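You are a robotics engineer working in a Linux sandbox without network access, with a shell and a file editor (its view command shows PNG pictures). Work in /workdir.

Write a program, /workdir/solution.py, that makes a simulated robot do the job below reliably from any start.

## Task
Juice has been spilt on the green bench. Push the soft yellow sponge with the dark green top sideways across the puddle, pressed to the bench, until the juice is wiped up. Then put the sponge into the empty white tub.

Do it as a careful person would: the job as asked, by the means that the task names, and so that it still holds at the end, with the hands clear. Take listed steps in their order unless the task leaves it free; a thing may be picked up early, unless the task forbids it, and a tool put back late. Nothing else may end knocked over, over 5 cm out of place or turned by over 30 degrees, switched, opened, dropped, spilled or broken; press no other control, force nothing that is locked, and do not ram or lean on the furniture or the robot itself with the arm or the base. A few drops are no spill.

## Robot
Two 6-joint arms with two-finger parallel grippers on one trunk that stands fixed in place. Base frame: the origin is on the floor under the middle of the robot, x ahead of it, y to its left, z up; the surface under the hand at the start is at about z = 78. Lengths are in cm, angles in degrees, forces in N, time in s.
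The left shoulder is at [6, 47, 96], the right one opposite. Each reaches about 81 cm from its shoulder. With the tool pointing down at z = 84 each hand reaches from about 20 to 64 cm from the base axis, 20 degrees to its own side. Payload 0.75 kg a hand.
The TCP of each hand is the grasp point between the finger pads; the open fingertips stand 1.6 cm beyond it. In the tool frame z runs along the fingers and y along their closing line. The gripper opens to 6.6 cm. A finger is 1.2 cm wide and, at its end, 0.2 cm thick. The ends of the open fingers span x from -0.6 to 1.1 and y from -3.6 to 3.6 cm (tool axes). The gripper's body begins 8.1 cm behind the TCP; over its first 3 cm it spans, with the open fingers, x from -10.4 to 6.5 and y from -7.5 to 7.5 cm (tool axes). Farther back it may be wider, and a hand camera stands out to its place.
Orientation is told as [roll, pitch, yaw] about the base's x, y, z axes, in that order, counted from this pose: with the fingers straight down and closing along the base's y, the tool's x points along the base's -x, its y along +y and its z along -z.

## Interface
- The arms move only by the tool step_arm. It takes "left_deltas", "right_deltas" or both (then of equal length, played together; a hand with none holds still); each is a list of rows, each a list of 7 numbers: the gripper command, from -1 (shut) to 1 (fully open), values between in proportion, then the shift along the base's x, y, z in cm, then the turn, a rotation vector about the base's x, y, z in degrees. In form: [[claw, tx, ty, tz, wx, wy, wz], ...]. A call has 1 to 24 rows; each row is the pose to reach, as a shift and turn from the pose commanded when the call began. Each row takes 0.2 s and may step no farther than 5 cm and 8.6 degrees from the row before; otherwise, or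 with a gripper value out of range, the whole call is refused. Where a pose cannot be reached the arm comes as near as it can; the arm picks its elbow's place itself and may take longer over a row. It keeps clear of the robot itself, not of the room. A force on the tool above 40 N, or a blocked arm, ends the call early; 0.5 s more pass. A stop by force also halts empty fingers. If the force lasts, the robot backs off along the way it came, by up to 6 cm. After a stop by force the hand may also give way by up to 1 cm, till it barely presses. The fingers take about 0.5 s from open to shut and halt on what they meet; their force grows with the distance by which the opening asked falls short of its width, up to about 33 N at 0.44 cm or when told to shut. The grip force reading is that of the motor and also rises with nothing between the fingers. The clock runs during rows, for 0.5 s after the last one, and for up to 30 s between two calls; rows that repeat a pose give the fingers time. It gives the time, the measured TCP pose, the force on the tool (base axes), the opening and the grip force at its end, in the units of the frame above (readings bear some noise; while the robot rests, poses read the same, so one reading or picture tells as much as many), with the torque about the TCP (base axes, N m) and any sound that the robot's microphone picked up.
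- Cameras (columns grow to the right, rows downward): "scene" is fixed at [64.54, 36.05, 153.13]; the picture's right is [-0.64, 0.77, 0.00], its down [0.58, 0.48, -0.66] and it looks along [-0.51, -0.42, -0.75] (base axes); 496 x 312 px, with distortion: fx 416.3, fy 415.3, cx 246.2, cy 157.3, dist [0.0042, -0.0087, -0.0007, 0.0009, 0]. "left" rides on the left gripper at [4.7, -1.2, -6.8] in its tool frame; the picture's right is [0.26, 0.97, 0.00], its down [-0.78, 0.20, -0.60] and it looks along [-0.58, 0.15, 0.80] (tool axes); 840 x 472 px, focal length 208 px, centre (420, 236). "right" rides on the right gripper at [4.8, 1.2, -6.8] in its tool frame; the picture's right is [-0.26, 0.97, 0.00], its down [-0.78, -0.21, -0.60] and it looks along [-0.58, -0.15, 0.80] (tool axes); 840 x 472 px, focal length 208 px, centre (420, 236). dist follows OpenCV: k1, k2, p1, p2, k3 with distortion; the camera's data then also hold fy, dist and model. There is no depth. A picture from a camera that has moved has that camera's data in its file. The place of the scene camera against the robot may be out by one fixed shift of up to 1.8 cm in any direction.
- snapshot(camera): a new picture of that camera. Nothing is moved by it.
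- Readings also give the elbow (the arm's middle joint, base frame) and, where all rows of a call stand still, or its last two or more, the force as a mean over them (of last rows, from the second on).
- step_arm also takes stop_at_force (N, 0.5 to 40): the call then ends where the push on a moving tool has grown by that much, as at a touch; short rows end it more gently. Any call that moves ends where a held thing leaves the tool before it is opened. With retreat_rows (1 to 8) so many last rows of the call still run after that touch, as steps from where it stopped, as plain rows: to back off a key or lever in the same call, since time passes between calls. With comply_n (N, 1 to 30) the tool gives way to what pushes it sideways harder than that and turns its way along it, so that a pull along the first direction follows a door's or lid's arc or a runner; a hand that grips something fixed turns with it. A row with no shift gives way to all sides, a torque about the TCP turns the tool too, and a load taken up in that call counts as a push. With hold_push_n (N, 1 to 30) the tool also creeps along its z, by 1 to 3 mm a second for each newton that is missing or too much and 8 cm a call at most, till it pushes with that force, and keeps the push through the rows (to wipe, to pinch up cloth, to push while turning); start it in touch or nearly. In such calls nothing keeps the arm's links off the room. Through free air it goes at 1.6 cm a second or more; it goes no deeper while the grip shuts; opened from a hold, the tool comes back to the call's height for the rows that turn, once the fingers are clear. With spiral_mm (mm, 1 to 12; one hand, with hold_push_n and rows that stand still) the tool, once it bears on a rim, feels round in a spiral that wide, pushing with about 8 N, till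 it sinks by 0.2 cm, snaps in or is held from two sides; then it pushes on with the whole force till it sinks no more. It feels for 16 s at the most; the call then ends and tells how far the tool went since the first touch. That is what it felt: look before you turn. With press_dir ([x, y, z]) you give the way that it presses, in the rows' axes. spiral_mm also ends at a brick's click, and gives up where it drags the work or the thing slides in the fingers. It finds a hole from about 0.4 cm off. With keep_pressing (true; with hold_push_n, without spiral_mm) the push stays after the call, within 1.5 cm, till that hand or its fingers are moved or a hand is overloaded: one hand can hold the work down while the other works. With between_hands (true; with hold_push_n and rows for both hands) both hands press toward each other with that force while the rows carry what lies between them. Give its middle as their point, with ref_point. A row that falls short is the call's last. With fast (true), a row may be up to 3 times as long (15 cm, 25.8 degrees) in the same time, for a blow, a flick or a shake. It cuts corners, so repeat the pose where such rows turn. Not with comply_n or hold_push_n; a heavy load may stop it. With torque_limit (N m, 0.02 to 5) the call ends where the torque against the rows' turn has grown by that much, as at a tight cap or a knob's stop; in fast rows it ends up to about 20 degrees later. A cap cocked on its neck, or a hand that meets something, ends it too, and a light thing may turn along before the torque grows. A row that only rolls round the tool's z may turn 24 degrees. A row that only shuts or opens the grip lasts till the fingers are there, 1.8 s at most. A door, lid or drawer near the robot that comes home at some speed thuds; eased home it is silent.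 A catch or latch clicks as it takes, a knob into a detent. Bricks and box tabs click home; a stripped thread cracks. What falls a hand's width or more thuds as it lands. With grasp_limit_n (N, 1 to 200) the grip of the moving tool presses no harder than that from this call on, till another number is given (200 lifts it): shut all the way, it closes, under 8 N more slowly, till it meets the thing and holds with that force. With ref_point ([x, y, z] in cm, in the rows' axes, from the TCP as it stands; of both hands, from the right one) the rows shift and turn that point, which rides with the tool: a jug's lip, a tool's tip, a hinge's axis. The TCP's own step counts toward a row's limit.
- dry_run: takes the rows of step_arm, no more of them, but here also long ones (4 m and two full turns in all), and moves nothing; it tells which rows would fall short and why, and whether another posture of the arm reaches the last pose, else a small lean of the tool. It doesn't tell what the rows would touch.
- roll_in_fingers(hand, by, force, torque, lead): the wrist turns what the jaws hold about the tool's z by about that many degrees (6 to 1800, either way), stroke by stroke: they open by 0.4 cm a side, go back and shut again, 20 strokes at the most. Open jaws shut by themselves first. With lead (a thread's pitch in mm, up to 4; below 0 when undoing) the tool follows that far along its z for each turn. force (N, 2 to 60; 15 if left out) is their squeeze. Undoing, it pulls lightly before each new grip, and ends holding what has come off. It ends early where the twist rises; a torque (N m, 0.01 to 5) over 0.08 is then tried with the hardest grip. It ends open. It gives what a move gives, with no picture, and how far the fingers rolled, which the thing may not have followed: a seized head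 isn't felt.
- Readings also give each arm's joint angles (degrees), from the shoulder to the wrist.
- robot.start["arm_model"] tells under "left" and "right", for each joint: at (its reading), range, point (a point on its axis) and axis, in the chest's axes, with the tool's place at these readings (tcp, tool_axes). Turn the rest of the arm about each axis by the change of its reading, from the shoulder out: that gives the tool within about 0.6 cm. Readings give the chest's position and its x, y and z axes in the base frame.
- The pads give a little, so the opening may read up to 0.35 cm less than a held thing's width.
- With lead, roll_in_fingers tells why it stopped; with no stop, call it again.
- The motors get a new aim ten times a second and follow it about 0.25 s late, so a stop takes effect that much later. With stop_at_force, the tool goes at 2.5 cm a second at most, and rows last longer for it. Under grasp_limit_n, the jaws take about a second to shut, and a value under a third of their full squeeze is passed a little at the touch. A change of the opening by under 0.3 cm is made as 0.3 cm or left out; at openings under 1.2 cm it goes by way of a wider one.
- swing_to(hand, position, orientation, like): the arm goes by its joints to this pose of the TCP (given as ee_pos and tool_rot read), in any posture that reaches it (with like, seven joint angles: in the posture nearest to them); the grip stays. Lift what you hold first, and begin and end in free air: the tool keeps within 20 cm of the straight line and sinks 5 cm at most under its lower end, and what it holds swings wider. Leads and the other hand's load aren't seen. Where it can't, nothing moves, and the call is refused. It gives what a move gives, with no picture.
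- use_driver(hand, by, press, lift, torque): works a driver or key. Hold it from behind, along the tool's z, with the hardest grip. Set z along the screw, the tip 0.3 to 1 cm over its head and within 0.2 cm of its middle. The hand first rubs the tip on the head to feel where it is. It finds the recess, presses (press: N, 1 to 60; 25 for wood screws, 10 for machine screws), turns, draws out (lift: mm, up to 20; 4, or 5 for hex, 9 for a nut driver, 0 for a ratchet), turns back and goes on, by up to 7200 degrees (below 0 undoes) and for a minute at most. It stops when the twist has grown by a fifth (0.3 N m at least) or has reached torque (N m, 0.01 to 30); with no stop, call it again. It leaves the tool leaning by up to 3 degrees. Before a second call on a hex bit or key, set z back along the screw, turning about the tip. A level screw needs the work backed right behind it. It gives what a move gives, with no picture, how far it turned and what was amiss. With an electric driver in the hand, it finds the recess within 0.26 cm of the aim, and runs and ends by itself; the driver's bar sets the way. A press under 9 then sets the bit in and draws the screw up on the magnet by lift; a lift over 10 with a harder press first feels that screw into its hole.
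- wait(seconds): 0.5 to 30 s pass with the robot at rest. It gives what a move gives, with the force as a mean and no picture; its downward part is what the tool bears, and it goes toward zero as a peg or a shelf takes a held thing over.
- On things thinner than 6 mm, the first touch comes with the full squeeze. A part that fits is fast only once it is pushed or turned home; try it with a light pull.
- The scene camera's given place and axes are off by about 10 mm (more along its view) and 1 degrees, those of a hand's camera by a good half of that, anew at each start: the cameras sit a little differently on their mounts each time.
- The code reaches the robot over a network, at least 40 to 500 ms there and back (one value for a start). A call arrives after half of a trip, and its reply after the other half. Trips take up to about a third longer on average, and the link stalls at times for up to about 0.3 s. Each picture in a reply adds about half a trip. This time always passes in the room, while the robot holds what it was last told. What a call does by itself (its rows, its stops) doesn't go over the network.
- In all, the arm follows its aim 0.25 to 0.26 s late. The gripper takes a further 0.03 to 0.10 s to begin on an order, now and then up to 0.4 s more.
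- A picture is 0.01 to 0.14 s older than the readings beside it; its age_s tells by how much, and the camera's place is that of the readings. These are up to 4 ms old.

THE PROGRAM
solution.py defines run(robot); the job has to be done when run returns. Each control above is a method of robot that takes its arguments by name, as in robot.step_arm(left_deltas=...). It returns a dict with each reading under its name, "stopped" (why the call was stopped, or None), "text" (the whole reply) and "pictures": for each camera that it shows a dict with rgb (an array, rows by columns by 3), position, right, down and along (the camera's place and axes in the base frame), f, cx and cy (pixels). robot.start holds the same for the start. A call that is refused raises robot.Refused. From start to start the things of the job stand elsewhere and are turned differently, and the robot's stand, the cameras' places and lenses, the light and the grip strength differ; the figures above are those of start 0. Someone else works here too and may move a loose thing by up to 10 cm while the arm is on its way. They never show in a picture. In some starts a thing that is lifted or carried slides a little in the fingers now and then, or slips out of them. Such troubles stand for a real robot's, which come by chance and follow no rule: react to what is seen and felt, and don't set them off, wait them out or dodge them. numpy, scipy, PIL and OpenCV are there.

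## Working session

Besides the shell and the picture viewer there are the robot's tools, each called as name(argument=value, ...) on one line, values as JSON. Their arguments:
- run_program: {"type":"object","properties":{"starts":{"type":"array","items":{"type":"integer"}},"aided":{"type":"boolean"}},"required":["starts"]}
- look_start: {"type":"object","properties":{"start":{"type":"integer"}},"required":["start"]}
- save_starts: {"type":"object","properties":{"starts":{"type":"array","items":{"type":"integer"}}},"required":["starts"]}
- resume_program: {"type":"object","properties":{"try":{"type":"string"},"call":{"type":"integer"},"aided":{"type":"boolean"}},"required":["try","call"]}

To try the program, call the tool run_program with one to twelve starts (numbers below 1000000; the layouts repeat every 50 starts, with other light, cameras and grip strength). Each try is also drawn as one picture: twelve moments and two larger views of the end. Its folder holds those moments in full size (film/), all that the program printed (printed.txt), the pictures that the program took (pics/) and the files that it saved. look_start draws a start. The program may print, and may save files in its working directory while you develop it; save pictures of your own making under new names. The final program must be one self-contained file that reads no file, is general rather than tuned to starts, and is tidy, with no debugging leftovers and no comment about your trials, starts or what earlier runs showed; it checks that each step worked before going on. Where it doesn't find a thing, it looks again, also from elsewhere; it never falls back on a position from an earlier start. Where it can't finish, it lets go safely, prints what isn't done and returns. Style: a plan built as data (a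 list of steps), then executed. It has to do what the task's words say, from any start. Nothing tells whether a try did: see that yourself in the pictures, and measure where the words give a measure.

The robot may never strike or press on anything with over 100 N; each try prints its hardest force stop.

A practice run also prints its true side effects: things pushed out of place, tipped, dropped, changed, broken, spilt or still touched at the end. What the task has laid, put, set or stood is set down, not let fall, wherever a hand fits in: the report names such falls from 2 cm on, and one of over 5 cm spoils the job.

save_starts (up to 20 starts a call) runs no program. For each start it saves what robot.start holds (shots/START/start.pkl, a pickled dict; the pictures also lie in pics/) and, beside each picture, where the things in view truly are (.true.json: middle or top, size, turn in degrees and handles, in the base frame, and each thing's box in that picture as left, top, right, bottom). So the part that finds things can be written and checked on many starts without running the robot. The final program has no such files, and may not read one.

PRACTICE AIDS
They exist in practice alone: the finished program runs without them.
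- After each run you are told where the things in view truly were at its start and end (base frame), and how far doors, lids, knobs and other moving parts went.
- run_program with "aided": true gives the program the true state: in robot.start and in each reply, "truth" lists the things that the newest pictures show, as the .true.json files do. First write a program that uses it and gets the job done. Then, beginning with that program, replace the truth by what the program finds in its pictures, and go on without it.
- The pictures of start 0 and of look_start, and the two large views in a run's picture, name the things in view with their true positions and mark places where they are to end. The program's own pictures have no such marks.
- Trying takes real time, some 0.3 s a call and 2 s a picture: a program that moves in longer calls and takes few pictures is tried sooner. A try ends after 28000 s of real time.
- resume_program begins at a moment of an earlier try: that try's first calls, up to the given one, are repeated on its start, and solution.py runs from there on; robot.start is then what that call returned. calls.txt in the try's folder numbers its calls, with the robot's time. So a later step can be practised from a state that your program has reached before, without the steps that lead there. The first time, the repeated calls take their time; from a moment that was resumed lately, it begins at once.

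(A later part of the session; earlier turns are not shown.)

View /workdir/runs/003_start0/film.png

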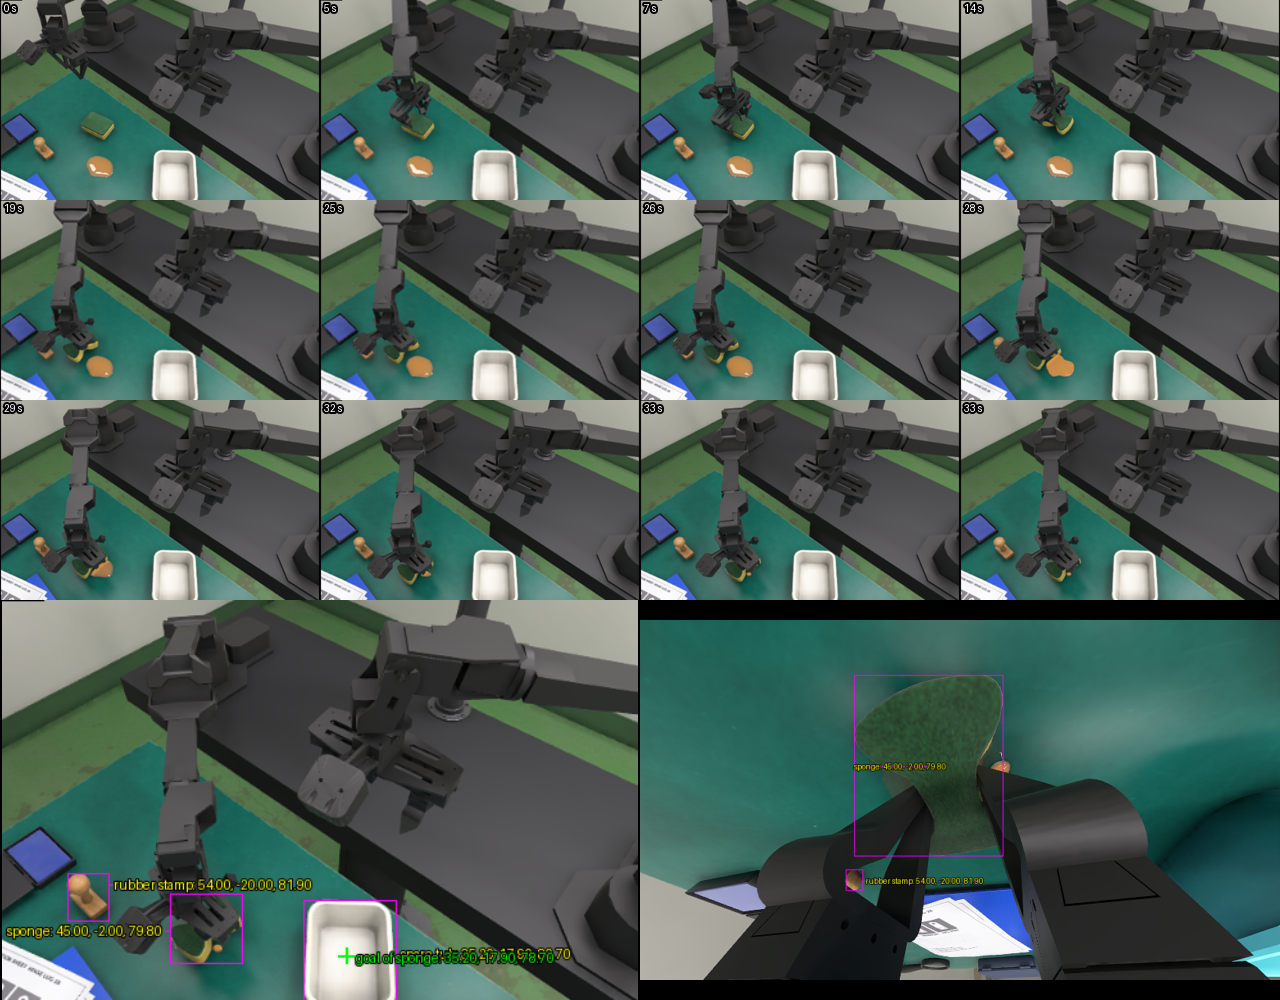

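```bash
cd /workdir; ls -l --time-style=full-iso runs/002_start0/solution.py runs/002_start0/film.png runs/003_start0/solution.py runs/003_start0/film.png solution.py dev/m0.png; python3 -c "
import pickle
L=pickle.load(open('runs/003_start0/log.pkl','rb'))
for t,r,k,x in L[-16:]:
    if r is not None: print(t,[l for l in x['text'].split('\n') if not l.startswith('left') and not l.startswith('chest')], [k for k in x if not k.startswith(('left','right','chest'))])
"; cat runs/003_start0/calls.txt | tail -16
```

```text
-rw-r--r-- 1 agent agent 1792782 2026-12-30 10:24:46.541222546 +0000 dev/m0.png
-rw-r--r-- 1 agent agent  879740 1970-01-01 00:00:00.000000000 +0000 runs/002_start0/film.png
-rw-r--r-- 1 agent agent    2175 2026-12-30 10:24:14.472375265 +0000 runs/002_start0/solution.py
-rw-r--r-- 1 agent agent 1207816 1970-01-01 00:00:00.000000000 +0000 runs/003_start0/film.png
-rw-r--r-- 1 agent agent    2870 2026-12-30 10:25:38.968686742 +0000 runs/003_start0/solution.py
-rw-r--r-- 1 agent agent    2870 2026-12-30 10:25:12.074016805 +0000 solution.py
wipe ['clock: 27.7', 'right_ee_pos: [46.99, -9.4, 79.98]', 'right_tool_rot: [-0.8, -1.1, -1.1]', 'right_force: [-17.9, -27.0, 17.4]', 'right_wrist_torque: [0.0, -0.04, -0.04]', 'right_grip_width: 2.83', 'right_gripper_force: 16.7', 'right_joint angles: [43.0, 51.7, 0.0, 57.7, -1.3, 70.4, 44.5]', 'right_elbow: [25.9, -28.41, 109.9]', "right joints allow a turn about the tool's z of: [130.0, -220.0]"] ['stopped', 'text', 'clock', 'truth', 'pictures']
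wipe ['clock: 29.2', 'right_ee_pos: [47.4, -5.65, 80.03]', 'right_tool_rot: [-0.7, -1.3, -1.3]', 'right_force: [-16.3, -29.7, 13.9]', 'right_wrist_torque: [0.05, -0.1, 0.01]', 'right_grip_width: 2.83', 'right_gripper_force: 15.8', 'right_joint angles: [45.4, 60.0, 0.0, 41.2, -1.5, 78.4, 47.0]', 'right_elbow: [26.3, -26.41, 105.79]', "right joints allow a turn about the tool's z of: [120.0, -220.0]"] ['stopped', 'text', 'clock', 'truth', 'pictures']
wipe ['clock: 30.6', 'right_ee_pos: [47.4, -3.16, 80.03]', 'right_tool_rot: [-0.6, -1.5, -1.5]', 'right_force: [-12.6, -26.5, 13.7]', 'right_wrist_torque: [0.08, -0.05, 0.06]', 'right_grip_width: 2.81', 'right_gripper_force: 15.4', 'right_joint angles: [47.1, 69.2, 0.0, 22.8, -1.5, 87.5, 48.6]', 'right_elbow: [26.51, -24.9, 101.1]', 'right hand out of reach, approached as far as the arm can: row 3 (row 3: joint 2 at its end (1 is at the shoulder); short by 0.5 cm and 0.0 degrees)', "right joints allow a turn about the tool's z of: [120.0, -220.0]"] ['stopped', 'text', 'clock', 'truth', 'pictures']
wipe ['clock: 31.8', 'right_ee_pos: [47.39, -2.98, 80.0]', 'right_tool_rot: [-0.7, -1.6, -1.5]', 'right_force: [10.6, -2.7, 18.6]', 'right_wrist_torque: [-0.38, 0.45, 0.07]', 'right_grip_width: 2.81', 'right_gripper_force: 15.7', 'right_joint angles: [47.3, 69.9, 0.0, 21.6, -1.6, 88.0, 48.8]', 'right_elbow: [26.5, -24.8, 100.7]', 'right hand out of reach, approached as far as the arm can: row 1 (row 1: joint 2 at its end (1 is at the shoulder); short by 0.9 cm and 0.0 degrees)', "right joints allow a turn about the tool's z of: [120.0, -220.0]"] ['stopped', 'text', 'clock', 'truth', 'pictures']
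lift ['clock: 33.1', 'right_ee_pos: [45.33, -1.99, 80.72]', 'right_tool_rot: [-1.5, 0.6, -0.1]', 'right_force: [-5.4, -6.2, -3.9]', 'right_wrist_torque: [0.26, -0.21, 0.04]', 'right_grip_width: 2.71', 'right_gripper_force: 12.5', 'right_joint angles: [49.0, 71.1, 0.0, 17.8, -0.5, 92.7, 49.1]', 'right_elbow: [25.91, -24.11, 100.1]', 'right hand out of reach, approached as far as the arm can: row 3 (row 3: joint 2 at its end (1 is at the shoulder); short by 2.0 cm and 0.0 degrees)', "right joints allow a turn about the tool's z of: [120.0, -220.0]"] ['stopped', 'text', 'clock', 'truth', 'pictures']
31 26.3 s snapshot
32 27.7 s step_arm
33 27.8 s snapshot
34 27.9 s snapshot
35 29.2 s step_arm
36 29.3 s snapshot
37 29.4 s snapshot
38 30.6 s step_arm
39 30.6 s snapshot
40 30.8 s snapshot
41 31.8 s step_arm
42 31.8 s snapshot
43 31.9 s snapshot
44 33.1 s step_arm
45 33.1 s snapshot
46 33.3 s snapshot
```

```bash
cd /workdir; ls -la --time-style=full-iso runs/003_start0 runs; ls -l --time-style=full-iso runs/003_start0/pics | tail -3;  python3 -c "
import cv2,numpy as np,glob
d='runs/003_start0/pics/'
a=[cv2.resize(cv2.imread(d+f'{k:03d}_scene.png')[170:312,60:260],None,fx=2.1,fy=2.1,interpolation=cv2.INTER_CUBIC) for k in (9,19,34,37,40,43,46,50)]
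b=[cv2.imread(d+f'{k:03d}_right.png')[20:318,220:640] for k in (8,11,13,16,18,22,35,49)]
cv2.imwrite('dev/m0.png',np.vstack([np.hstack(a[:4]),np.hstack(a[4:]),np.hstack(b[:4]),np.hstack(b[4:])]))
"
```

```text
runs:
total 16
drwxr-xr-x 4 agent agent 4096 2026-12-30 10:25:38.965224757 +0000 .
drwxr-xr-x 7 agent agent 4096 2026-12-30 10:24:14.465221193 +0000 ..
drwxr-xr-x 4 agent agent 4096 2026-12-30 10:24:36.653222128 +0000 002_start0
drwxr-xr-x 4 agent agent 4096 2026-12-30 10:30:56.717238159 +0000 003_start0

runs/003_start0:
total 22928
drwxr-xr-x 4 agent agent     4096 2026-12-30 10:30:56.717238159 +0000 .
drwxr-xr-x 4 agent agent     4096 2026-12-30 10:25:38.965224757 +0000 ..
-rw-r--r-- 1 agent agent      855 1970-01-01 00:00:00.000000000 +0000 calls.txt
drwxr-xr-x 2 agent agent     4096 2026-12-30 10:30:56.673238157 +0000 film
-rw-r--r-- 1 agent agent  1207816 1970-01-01 00:00:00.000000000 +0000 film.png
-rw-r--r-- 1 agent agent 22235945 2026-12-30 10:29:21.501234143 +0000 log.pkl
drwxr-xr-x 2 agent agent     4096 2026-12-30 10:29:21.475499041 +0000 pics
-rw-r--r-- 1 agent agent     4866 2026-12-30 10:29:18.870091497 +0000 printed.txt
-rw-r--r-- 1 agent agent     2870 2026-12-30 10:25:38.968686742 +0000 solution.py
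-rw-r--r-- 1 agent agent 454182 1970-01-01 00:00:00.000000000 +0000 049_right.png
-rw-r--r-- 1 agent agent    275 1970-01-01 00:00:00.000000000 +0000 050_scene.json
-rw-r--r-- 1 agent agent 219903 1970-01-01 00:00:00.000000000 +0000 050_scene.png
```

View /workdir/dev/m0.png

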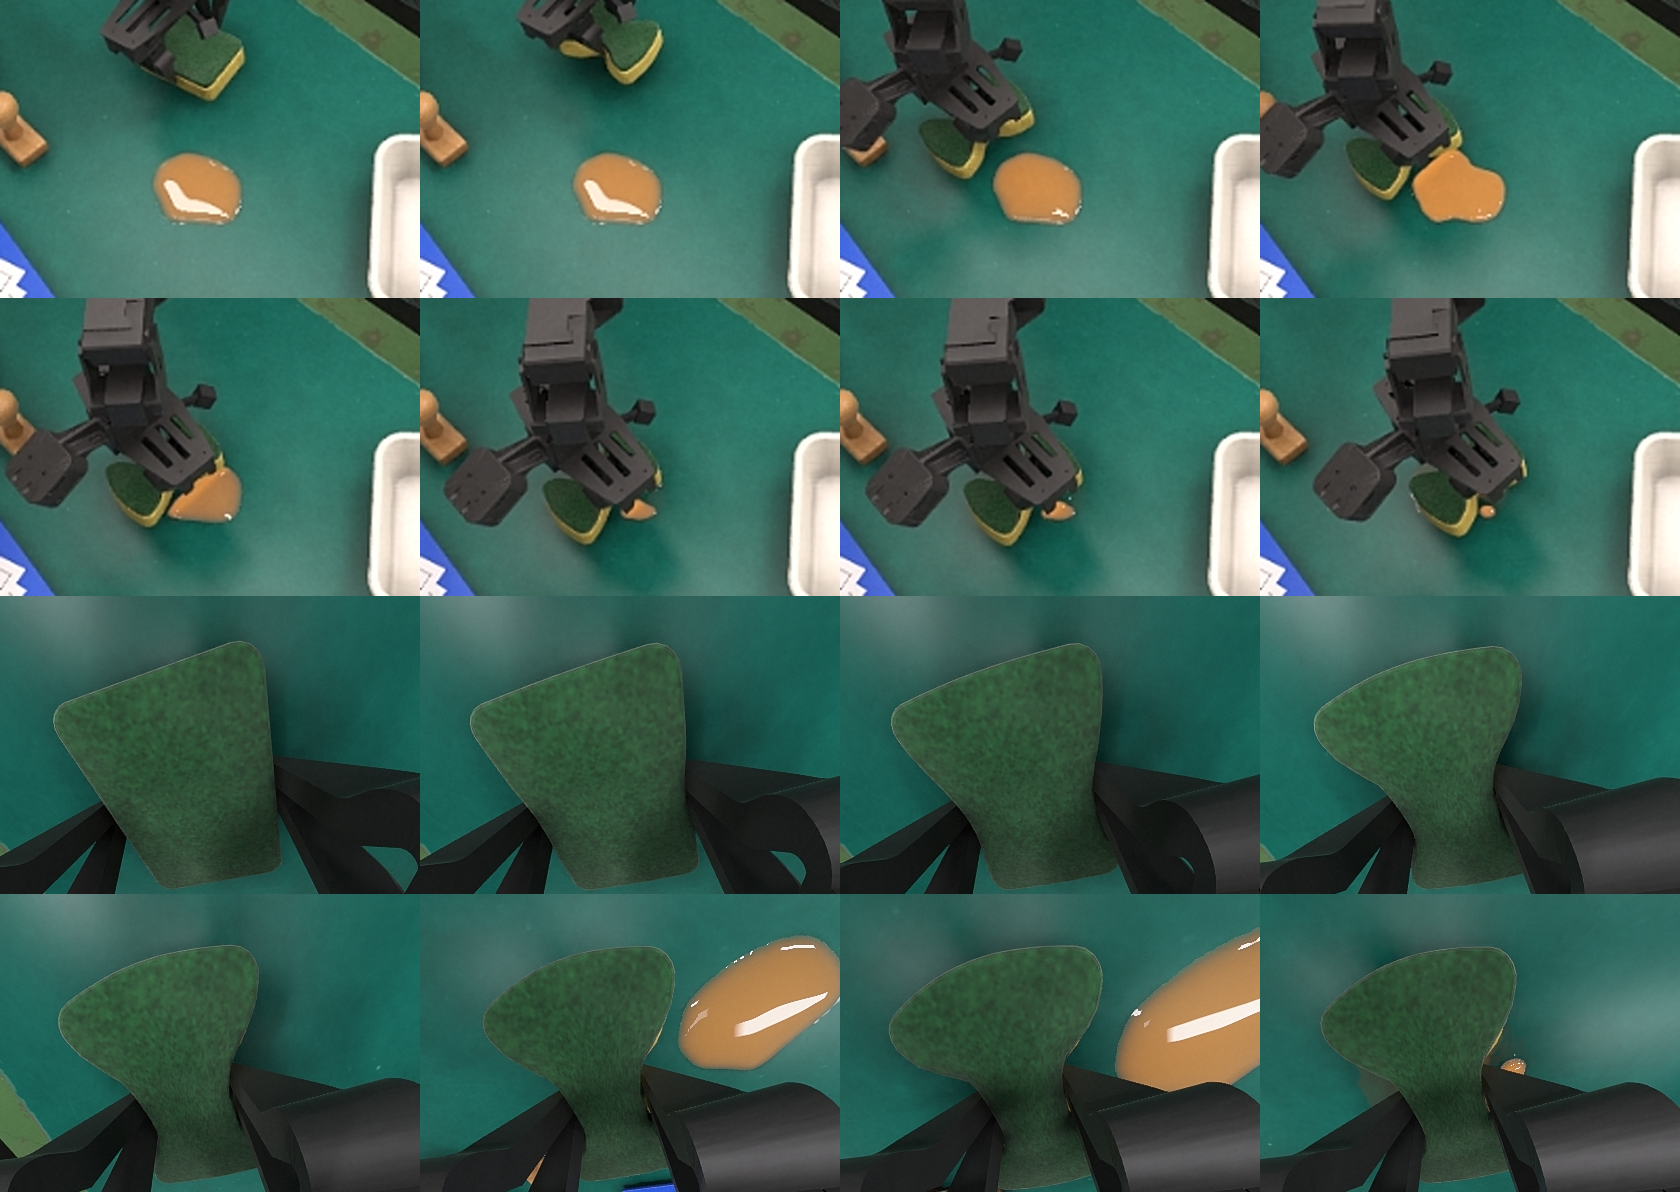

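```bash
cd /workdir; cat > dev/col.py <<'E'
import pickle,json,numpy as np,cv2
def hs(px):
    m=np.median(px.reshape(-1,3),0); h=cv2.cvtColor(np.float32(m[None,None]/255),cv2.COLOR_RGB2HSV)[0,0]
    return '%3d/%.2f/%.2f'%tuple(h)
for i in range(20):
    d=pickle.load(open(f'shots/{i}/start.pkl','rb'))
    line=str(i).ljust(3)
    for c in ['scene','right']:
        im=d['pictures'][c]['rgb']; H=cv2.cvtColor(np.float32(im/255),cv2.COLOR_RGB2HSV)
        T={t['name']:t for t in json.load(open(f'shots/{i}/pics/000_{c}.true.json'))['things']}
        b=T['sponge']['box']; u,v=(b[0]+b[2])//2,(b[1]+b[3])//2
        bench=(H[...,0]>145)&(H[...,0]<185)&(H[...,1]>.4)
        sub=H[max(b[1],0):b[3],b[0]:b[2]]; y=(sub[...,0]>35)&(sub[...,0]<70)&(sub[...,1]>.4)
        o=((H[...,0]>15)&(H[...,0]<45)&(H[...,1]>.45)&(H[...,2]>.35))
        fl=(H[...,0]>75)&(H[...,0]<125)&(H[...,1]>.3)
        line+=' | top '+hs(im[v-5:v+1,u-3:u+4])+' b '+hs(im[bench])+' y '+(hs(im[max(b[1],0):b[3],b[0]:b[2]][y]) if y.sum()>5 else '-'*13)+' o '+hs(im[o])+' fl '+(hs(im[fl]))
    print(line)
E
python3 dev/col.py; python3 -c "
import cv2,numpy as np
a=cv2.resize(cv2.imread('/workdir/shots/15/pics/000_scene.png')[0:140,220:400],None,fx=4,fy=4,interpolation=cv2.INTER_CUBIC)
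a=np.uint8(255*(a/255.)**0.6)
b=cv2.resize(cv2.imread('/workdir/shots/0/pics/000_left.png')[75:215,330:510],None,fx=4,fy=4,interpolation=cv2.INTER_CUBIC)
cv2.imwrite('/workdir/dev/m0.png',np.hstack([a,b]))"
```

```text
0   | top 123/0.36/0.42 b 167/0.62/0.43 y  49/0.51/0.45 o  30/0.58/0.76 fl  99/0.37/0.42 | top 132/0.43/0.40 b 170/0.59/0.41 y ------------- o  31/0.54/0.70 fl 104/0.35/0.38
1   | top 131/0.42/0.38 b 169/0.52/0.42 y  58/0.47/0.35 o  31/0.51/0.69 fl 105/0.36/0.41 | top 132/0.41/0.41 b 169/0.60/0.42 y  50/0.51/0.58 o  32/0.58/0.68 fl 102/0.36/0.40
2   | top 139/0.32/0.45 b 174/0.73/0.40 y  51/0.49/0.55 o  31/0.55/0.69 fl 112/0.34/0.39 | top 135/0.41/0.47 b 172/0.59/0.48 y  51/0.52/0.63 o  32/0.53/0.76 fl 106/0.33/0.42
3   | top 134/0.45/0.31 b 171/0.65/0.33 y  54/0.52/0.32 o  32/0.57/0.58 fl 111/0.40/0.21 | top 135/0.43/0.41 b 172/0.59/0.43 y ------------- o  31/0.52/0.73 fl 110/0.34/0.42
4   | top 129/0.41/0.39 b 168/0.55/0.44 y  58/0.45/0.37 o  30/0.59/0.73 fl 103/0.35/0.43 | top 139/0.46/0.37 b 175/0.61/0.39 y ------------- o  33/0.52/0.60 fl 116/0.34/0.36
5   | top 106/0.30/0.35 b 163/0.66/0.31 y  44/0.62/0.30 o  28/0.62/0.58 fl  91/0.42/0.32 | top 128/0.42/0.41 b 166/0.59/0.42 y  49/0.49/0.60 o  32/0.59/0.68 fl  96/0.36/0.36
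6   | top 127/0.43/0.43 b 164/0.52/0.51 y  54/0.53/0.35 o  33/0.59/0.74 fl 104/0.38/0.47 | top 130/0.45/0.51 b 168/0.60/0.51 y ------------- o  33/0.57/0.80 fl 102/0.34/0.43
7   | top 138/0.45/0.37 b 173/0.51/0.41 y  58/0.44/0.34 o  31/0.56/0.67 fl 114/0.34/0.39 | top 130/0.40/0.42 b 170/0.58/0.42 y  46/0.55/0.59 o  29/0.51/0.69 fl 102/0.36/0.41
8   | top 134/0.43/0.40 b 171/0.64/0.41 y  53/0.50/0.53 o  33/0.51/0.67 fl 110/0.36/0.40 | top 132/0.44/0.38 b 168/0.60/0.42 y  52/0.47/0.51 o  33/0.57/0.67 fl 103/0.34/0.36
9   | top 122/0.32/0.37 b 164/0.51/0.36 y  53/0.56/0.30 o  30/0.57/0.60 fl 102/0.38/0.39 | top 123/0.41/0.40 b 163/0.59/0.40 y  49/0.50/0.51 o  32/0.57/0.66 fl  92/0.38/0.36
10  | top 132/0.41/0.46 b 168/0.61/0.45 y  53/0.52/0.56 o  33/0.56/0.73 fl 109/0.37/0.43 | top 136/0.47/0.47 b 169/0.62/0.48 y  55/0.49/0.60 o  35/0.56/0.72 fl 111/0.34/0.42
11  | top 133/0.36/0.44 b 170/0.61/0.42 y  54/0.54/0.38 o  32/0.56/0.68 fl 109/0.36/0.44 | top 135/0.43/0.42 b 172/0.59/0.45 y  52/0.49/0.60 o  32/0.54/0.70 fl 108/0.35/0.41
12  | top 130/0.39/0.40 b 167/0.62/0.41 y  55/0.52/0.40 o  33/0.58/0.68 fl 106/0.39/0.40 | top 126/0.41/0.46 b 164/0.58/0.46 y ------------- o  32/0.55/0.80 fl  97/0.38/0.44
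13  | top 131/0.32/0.43 b 170/0.67/0.40 y  53/0.49/0.46 o  31/0.56/0.67 fl 107/0.37/0.41 | top 126/0.40/0.50 b 166/0.57/0.53 y ------------- o  31/0.60/0.87 fl  97/0.36/0.47
14  | top 134/0.40/0.56 b 169/0.57/0.56 y  56/0.52/0.55 o  34/0.55/0.88 fl 110/0.36/0.56 | top 129/0.43/0.55 b 168/0.60/0.56 y ------------- o  33/0.56/0.89 fl 105/0.36/0.54
15  | top 136/0.36/0.46 b 171/0.70/0.45 y  59/0.46/0.44 o  32/0.56/0.77 fl 113/0.36/0.48 | top 136/0.46/0.38 b 172/0.62/0.40 y ------------- o  33/0.54/0.63 fl 112/0.34/0.38
16  | top 135/0.36/0.43 b 171/0.67/0.39 y  56/0.53/0.36 o  33/0.53/0.66 fl  84/0.66/0.40 | top 131/0.43/0.38 b 169/0.61/0.41 y  51/0.46/0.57 o  32/0.53/0.64 fl 102/0.35/0.35
17  | top 134/0.42/0.40 b 171/0.62/0.42 y  54/0.53/0.41 o  33/0.55/0.70 fl 109/0.36/0.31 | top 132/0.47/0.41 b 168/0.60/0.46 y ------------- o  33/0.54/0.74 fl 105/0.37/0.44
18  | top 125/0.39/0.35 b 164/0.53/0.39 y  55/0.54/0.31 o  31/0.57/0.63 fl 100/0.39/0.41 | top 128/0.42/0.41 b 166/0.60/0.42 y ------------- o  32/0.60/0.72 fl  95/0.36/0.35
19  | top 133/0.41/0.37 b 169/0.50/0.45 y  58/0.47/0.33 o  32/0.56/0.71 fl 108/0.37/0.45 | top 128/0.43/0.40 b 165/0.57/0.46 y  49/0.51/0.54 o  31/0.54/0.76 fl  98/0.39/0.42
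```

View /workdir/dev/m0.png

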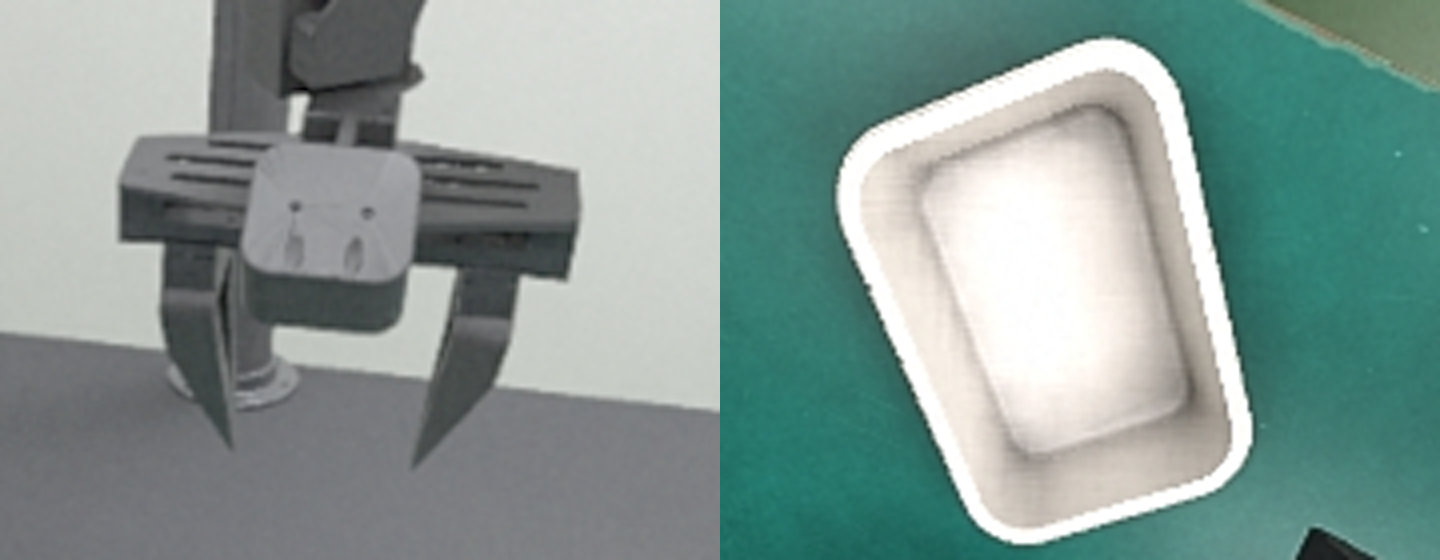

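```bash
cd /workdir; cat > dev/kin.py <<'E'
import numpy as np,pickle,sys
from scipy.spatial.transform import Rotation as Ro
from scipy.optimize import least_squares
D=np.diag([-1.,1,-1]); J=[0,1,3,4,5,6]
def tool(rpy): return Ro.from_euler('xyz',rpy,degrees=True).as_matrix()@D
class Kin:
    def __init__(s,start,side):
        m=start['arm_model'][side]; s.at=np.array(m['at'])[J]; s.pt=np.array(m['point'])[J]+start['chest position']; s.ax=np.array(m['axis'])[J]
        s.tcp=np.array(m['tcp'])+start['chest position']; s.R=np.array(m['tool_axes']).T
    def fk(s,q):
        p,R=s.tcp,s.R
        for k in range(5,-1,-1):
            T=Ro.from_rotvec(s.ax[k]*np.radians(q[k]-s.at[k])).as_matrix(); p=s.pt[k]+T@(p-s.pt[k]); R=T@R
        return p,R
    def ik(s,p,R,q0):
        def f(q):
            a,B=s.fk(q); return np.r_[a-p,20*Ro.from_matrix(B@R.T).as_rotvec()]
        return least_squares(f,q0).x
def ana(path,side):
    L=pickle.load(open(path,'rb')); st=L[0][3]; K=Kin(st,side)
    p=np.array(st[side+'_ee_pos']); R=tool(st[side+'_tool_rot']); qp=K.at
    for t,rows,kw,x in L[1:]:
        if rows is None: continue
        if isinstance(rows,dict):
            if side not in rows: continue
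            rows=rows[side]
        r=np.array(rows[-1],float); p=p+r[1:4]; R=Ro.from_rotvec(np.radians(r[4:])).as_matrix()@R
        q=np.array(x[side+'_joint angles'])[J]; qm=K.ik(np.array(x[side+'_ee_pos']),tool(x[side+'_tool_rot']),q); qc=K.ik(p,R,q)
        print(t.ljust(7),'dq',np.round(qm-qp,1),'lag',np.round(qc-qm,2),'fkerr %.2f'%np.linalg.norm(K.fk(q)[0]-x[side+'_ee_pos']),x[side+'_force']); qp=qm
if __name__=='__main__':
    np.set_printoptions(suppress=True,linewidth=200); ana(sys.argv[1],sys.argv[2])
E
python3 dev/kin.py runs/003_start0/log.pkl right | head -20; python3 dev/kin.py runs/002_start0/log.pkl right
```

```text
88      dq [  5.7  12.7   7.9  -1.1 -21.1  83.1] lag [-0.25  0.41  0.4   1.1  -1.12 -0.46] fkerr 0.05 [3.3, 1.1, 5.1]
88      dq [ 0.   0.5  0.2  0.7 -1.  -0.1] lag [-0.54  0.35  0.59  1.52 -1.25 -0.9 ] fkerr 0.05 [2.2, 2.5, 5.6]
84      dq [ 0.1  3.5  2.6  0.4 -6.2  0.1] lag [-0.91  0.5   0.53  1.63 -1.32 -1.63] fkerr 0.03 [2.3, 2.7, 5.6]
84      dq [-0.2  0.1  0.3  0.  -0.4 -0.1] lag [-1.04  0.48  0.3   1.63 -1.06 -2.01] fkerr 0.03 [2.2, 4.2, 4.4]
80      dq [-0.4  3.2  1.5  0.  -4.8 -0.4] lag [-0.79  0.95 -0.15  1.7  -0.92 -2.16] fkerr 0.06 [2.2, 3.1, 6.6]
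80      dq [ 0.   0.5 -0.  -0.   0.  -0.3] lag [-0.56  0.86 -0.5   1.69 -0.85 -1.87] fkerr 0.03 [-10.3, -12.2, 3.4]
grip4   dq [ 0.   0.1 -0.1 -0.   0.  -0.2] lag [-0.56  0.74 -0.37  1.69 -0.86 -1.68] fkerr 0.07 [-5.0, -6.4, 2.3]
grip8   dq [-0.   0.1 -0.1  0.1  0.1 -0.1] lag [-0.54  0.68 -0.25  1.63 -1.   -1.61] fkerr 0.05 [-6.3, -7.5, 4.6]
grip15  dq [ 0.  -0.  -0.  -0.1 -0.   0.1] lag [-0.56  0.68 -0.2   1.69 -0.96 -1.67] fkerr 0.03 [-5.8, -7.5, 4.4]
lift    dq [-0.  -2.3 -0.5  0.2  4.9 -0. ] lag [-0.54 -1.35 -1.15  1.39 -0.05 -1.46] fkerr 0.05 [-1.4, -0.5, -8.7]
pre     dq [ -6.2  13.7 -33.    2.4  17.6 -83.6] lag [ 0.    1.42 -2.49  0.11  1.23 -0.32] fkerr 0.07 [-17.4, -14.2, -0.8]
pre     dq [ 0.7  0.1  3.6 -2.1 -4.1  0.5] lag [ 0.2   0.61 -1.59 -0.45  0.81  0.6 ] fkerr 0.01 [8.8, 7.3, 3.0]
pre     dq [ 0.3  0.9  2.1 -0.6 -4.1  1.1] lag [ 0.15  1.35 -1.34 -0.44  0.61  0.56] fkerr 0.07 [3.9, 2.9, 5.3]
pre     dq [ 0.2  1.   0.1 -0.4 -0.6  0.4] lag [-0.11  1.21 -1.3   0.01  1.03  0.14] fkerr 0.05 [2.0, 2.6, 4.9]
down    dq [ 0.   0.3  0.2 -0.1 -0.3  0.1] lag [-0.14  1.24 -1.4   0.1   0.88  0.07] fkerr 0.05 [4.2, 2.5, 4.4]
down    dq [-0.   0.3  0.1  0.  -0.6  0. ] lag [-0.14  1.31 -1.42  0.09  0.97  0.07] fkerr 0.04 [3.1, 2.7, 6.5]
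down    dq [-0.   0.2  0.2  0.  -0.5 -0. ] lag [-0.11  1.49 -1.49  0.08  1.01  0.1 ] fkerr 0.07 [0.8, 1.0, 7.1]
down    dq [-0.   0.   0.2  0.1 -0.4 -0.1] lag [-0.09  1.84 -1.57 -0.01  0.94  0.16] fkerr 0.05 [2.0, 3.1, 10.4]
down    dq [ 0.   0.1 -0.  -0.1 -0.1  0.1] lag [-0.13  2.12 -1.44  0.06  0.61  0.09] fkerr 0.04 [-2.6, -3.6, 12.6]
down    dq [-0.  -0.   0.2  0.  -0.5 -0. ] lag [-0.11  2.52 -1.58  0.04  0.63  0.13] fkerr 0.06 [0.1, -0.6, 16.7]
above   dq [ 5.8  8.4  1.2 -1.  -9.4 82.9] lag [-0.37  0.16  0.15  1.08 -1.27 -0.27] fkerr 0.06 [-7.2, -10.2, -1.1]
above   dq [-0.1  0.   0.1  0.6 -1.4  0.2] lag [-0.67  0.29  0.24  1.56 -1.16 -0.77] fkerr 0.08 [-6.0, -6.1, 1.1]
88      dq [ -0.    4.2   6.8   0.6 -11.2  -0.1] lag [-0.96  0.94  0.31  1.57 -1.31 -1.5 ] fkerr 0.04 [1.6, 2.8, 5.6]
88      dq [-0.2  0.5  0.4  0.  -0.5 -0.2] lag [-1.04  0.99  0.14  1.44 -0.98 -1.67] fkerr 0.04 [1.0, 2.8, 5.4]
84      dq [-0.3  3.3  2.3  0.  -5.2 -0.3] lag [-0.85  0.98 -0.2   1.38 -0.8  -1.71] fkerr 0.04 [1.0, 3.6, 5.3]
84      dq [ 0.   0.2 -0.  -0.1 -0.1 -0.1] lag [-0.72  0.68 -0.34  1.34 -0.59 -1.5 ] fkerr 0.06 [-1.5, -2.4, 4.4]
```

```bash
cd /workdir; cat > solution.py <<'E'
import numpy as np, pickle
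from scipy.spatial.transform import Rotation as Ro
LOG=[]
D=np.diag([-1.,1,-1]); J=[0,1,3,4,5,6]
def tool(rpy): return Ro.from_euler('xyz',rpy,degrees=True).as_matrix()@D
def att(yaw,lean=0): return tool([0,-lean,yaw])
class Arm:
    def __init__(s,robot,side):
        s.r=robot; s.side=side; s.last=st=robot.start; s.claw=1.0
        m=st['arm_model'][side]; s.at=np.array(m['at'])[J]; s.pt=np.array(m['point'])[J]+st['chest position']; s.ax=np.array(m['axis'])[J]
        s.tcp=np.array(m['tcp'])+st['chest position']; s.R0=np.array(m['tool_axes']).T
        s.cp,s.cR=s.pos,s.R
    def fk(s,q):
        p,R=s.tcp,s.R0
        for k in range(5,-1,-1):
            T=Ro.from_rotvec(s.ax[k]*np.radians(q[k]-s.at[k])).as_matrix(); p=s.pt[k]+T@(p-s.pt[k]); R=T@R
        return p,R
    def ik(s,p,R,q0):
        from scipy.optimize import least_squares
        def f(q):
            a,B=s.fk(q); return np.r_[a-p,20*Ro.from_matrix(B@R.T).as_rotvec()]
        return least_squares(f,q0).x
    @property
    def pos(s): return np.array(s.last[s.side+'_ee_pos'])
    @property
    def R(s): return tool(s.last[s.side+'_tool_rot'])
    @property
    def q(s): return np.array(s.last[s.side+'_joint angles'])[J]
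    def cmd(s,p,R,tag='',step=4,hold=0):
        d=np.array(p)-s.cp; w=np.degrees(Ro.from_matrix(R@s.cR.T).as_rotvec())
        n=int(max(1,np.ceil(np.linalg.norm(d)/step),np.ceil(np.linalg.norm(w)/8.3)))
        rows=[[s.claw,*map(float,d*min(k,n)/n),*map(float,w*min(k,n)/n)] for k in range(1,n+1+hold)]
        s.last=s.r.step_arm(**{s.side+'_deltas':rows}); s.cp,s.cR=np.array(p,float),R
        LOG.append((tag,{s.side:rows},{},s.last))
        t=[l for l in s.last['text'].split('\n') if 'reach' in l]
        if t or s.last['stopped']: print(tag,t,s.last['stopped'])
    def snap(s,c,tag=''):
        r=s.r.snapshot(camera=c); LOG.append((tag,None,None,r)); return r
def run(robot):
    LOG.append(('start',None,None,robot.start))
    try:
        a=Arm(robot,'right'); b=Arm(robot,'left')
        T={t['name']:t for t in robot.start['truth']}
        sp=T['sponge']; c=np.array(sp['corners'])[:,:2]
        e=max([c[1]-c[0],c[2]-c[1]],key=np.linalg.norm); yaw=(np.degrees(np.arctan2(e[1],e[0]))+55)%180-55
        x,y,_=sp['centre']; tub=T['spare tub']; tx,ty,_=tub['centre']; tyaw=(tub['yaw']+135)%180-135
        a.cmd([40,-13,100],att(45),'over'); a.snap('right','over')
        a.cmd([x,y,93],att(yaw,20),'hi'); a.snap('right','hi')
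        a.cmd([x,y,85.5],att(yaw,20),'lo'); a.snap('right','lo')
        q=a.ik(a.cp,a.cR,a.q); sg=np.array([1,-1,-1,1,1,1])
        for dq in (1.5,1.0,.5,0,-.5,-1,-1.5,-1,-.5,0):
            a.cmd(*a.fk(q+dq*sg*[1,1,1,1.5,1.5,1.5]+np.array([0,-1.5,0,0,0,0])),'j%.1f'%dq)
        a.cmd(a.cp,a.cR,'hold',hold=9)
        a.cmd([x,y,93],att(yaw,20),'hi2'); a.snap('right','hi2')
        a.cmd([34,-22,100],att(30),'park')
        b.cmd([tx,ty,100],att(tyaw),'tubhi'); b.snap('left','tubhi')
        b.cmd([tx,ty,89],att(tyaw),'tublo'); b.snap('left','tublo')
        b.cmd([tx,ty,100],att(tyaw),'up')
        b.cmd([32,-1,95],att(-45),'relay'); b.snap('left','relay')
    finally:
        pickle.dump(LOG,open('log.pkl','wb'))
E
```

```text
(no output)
```

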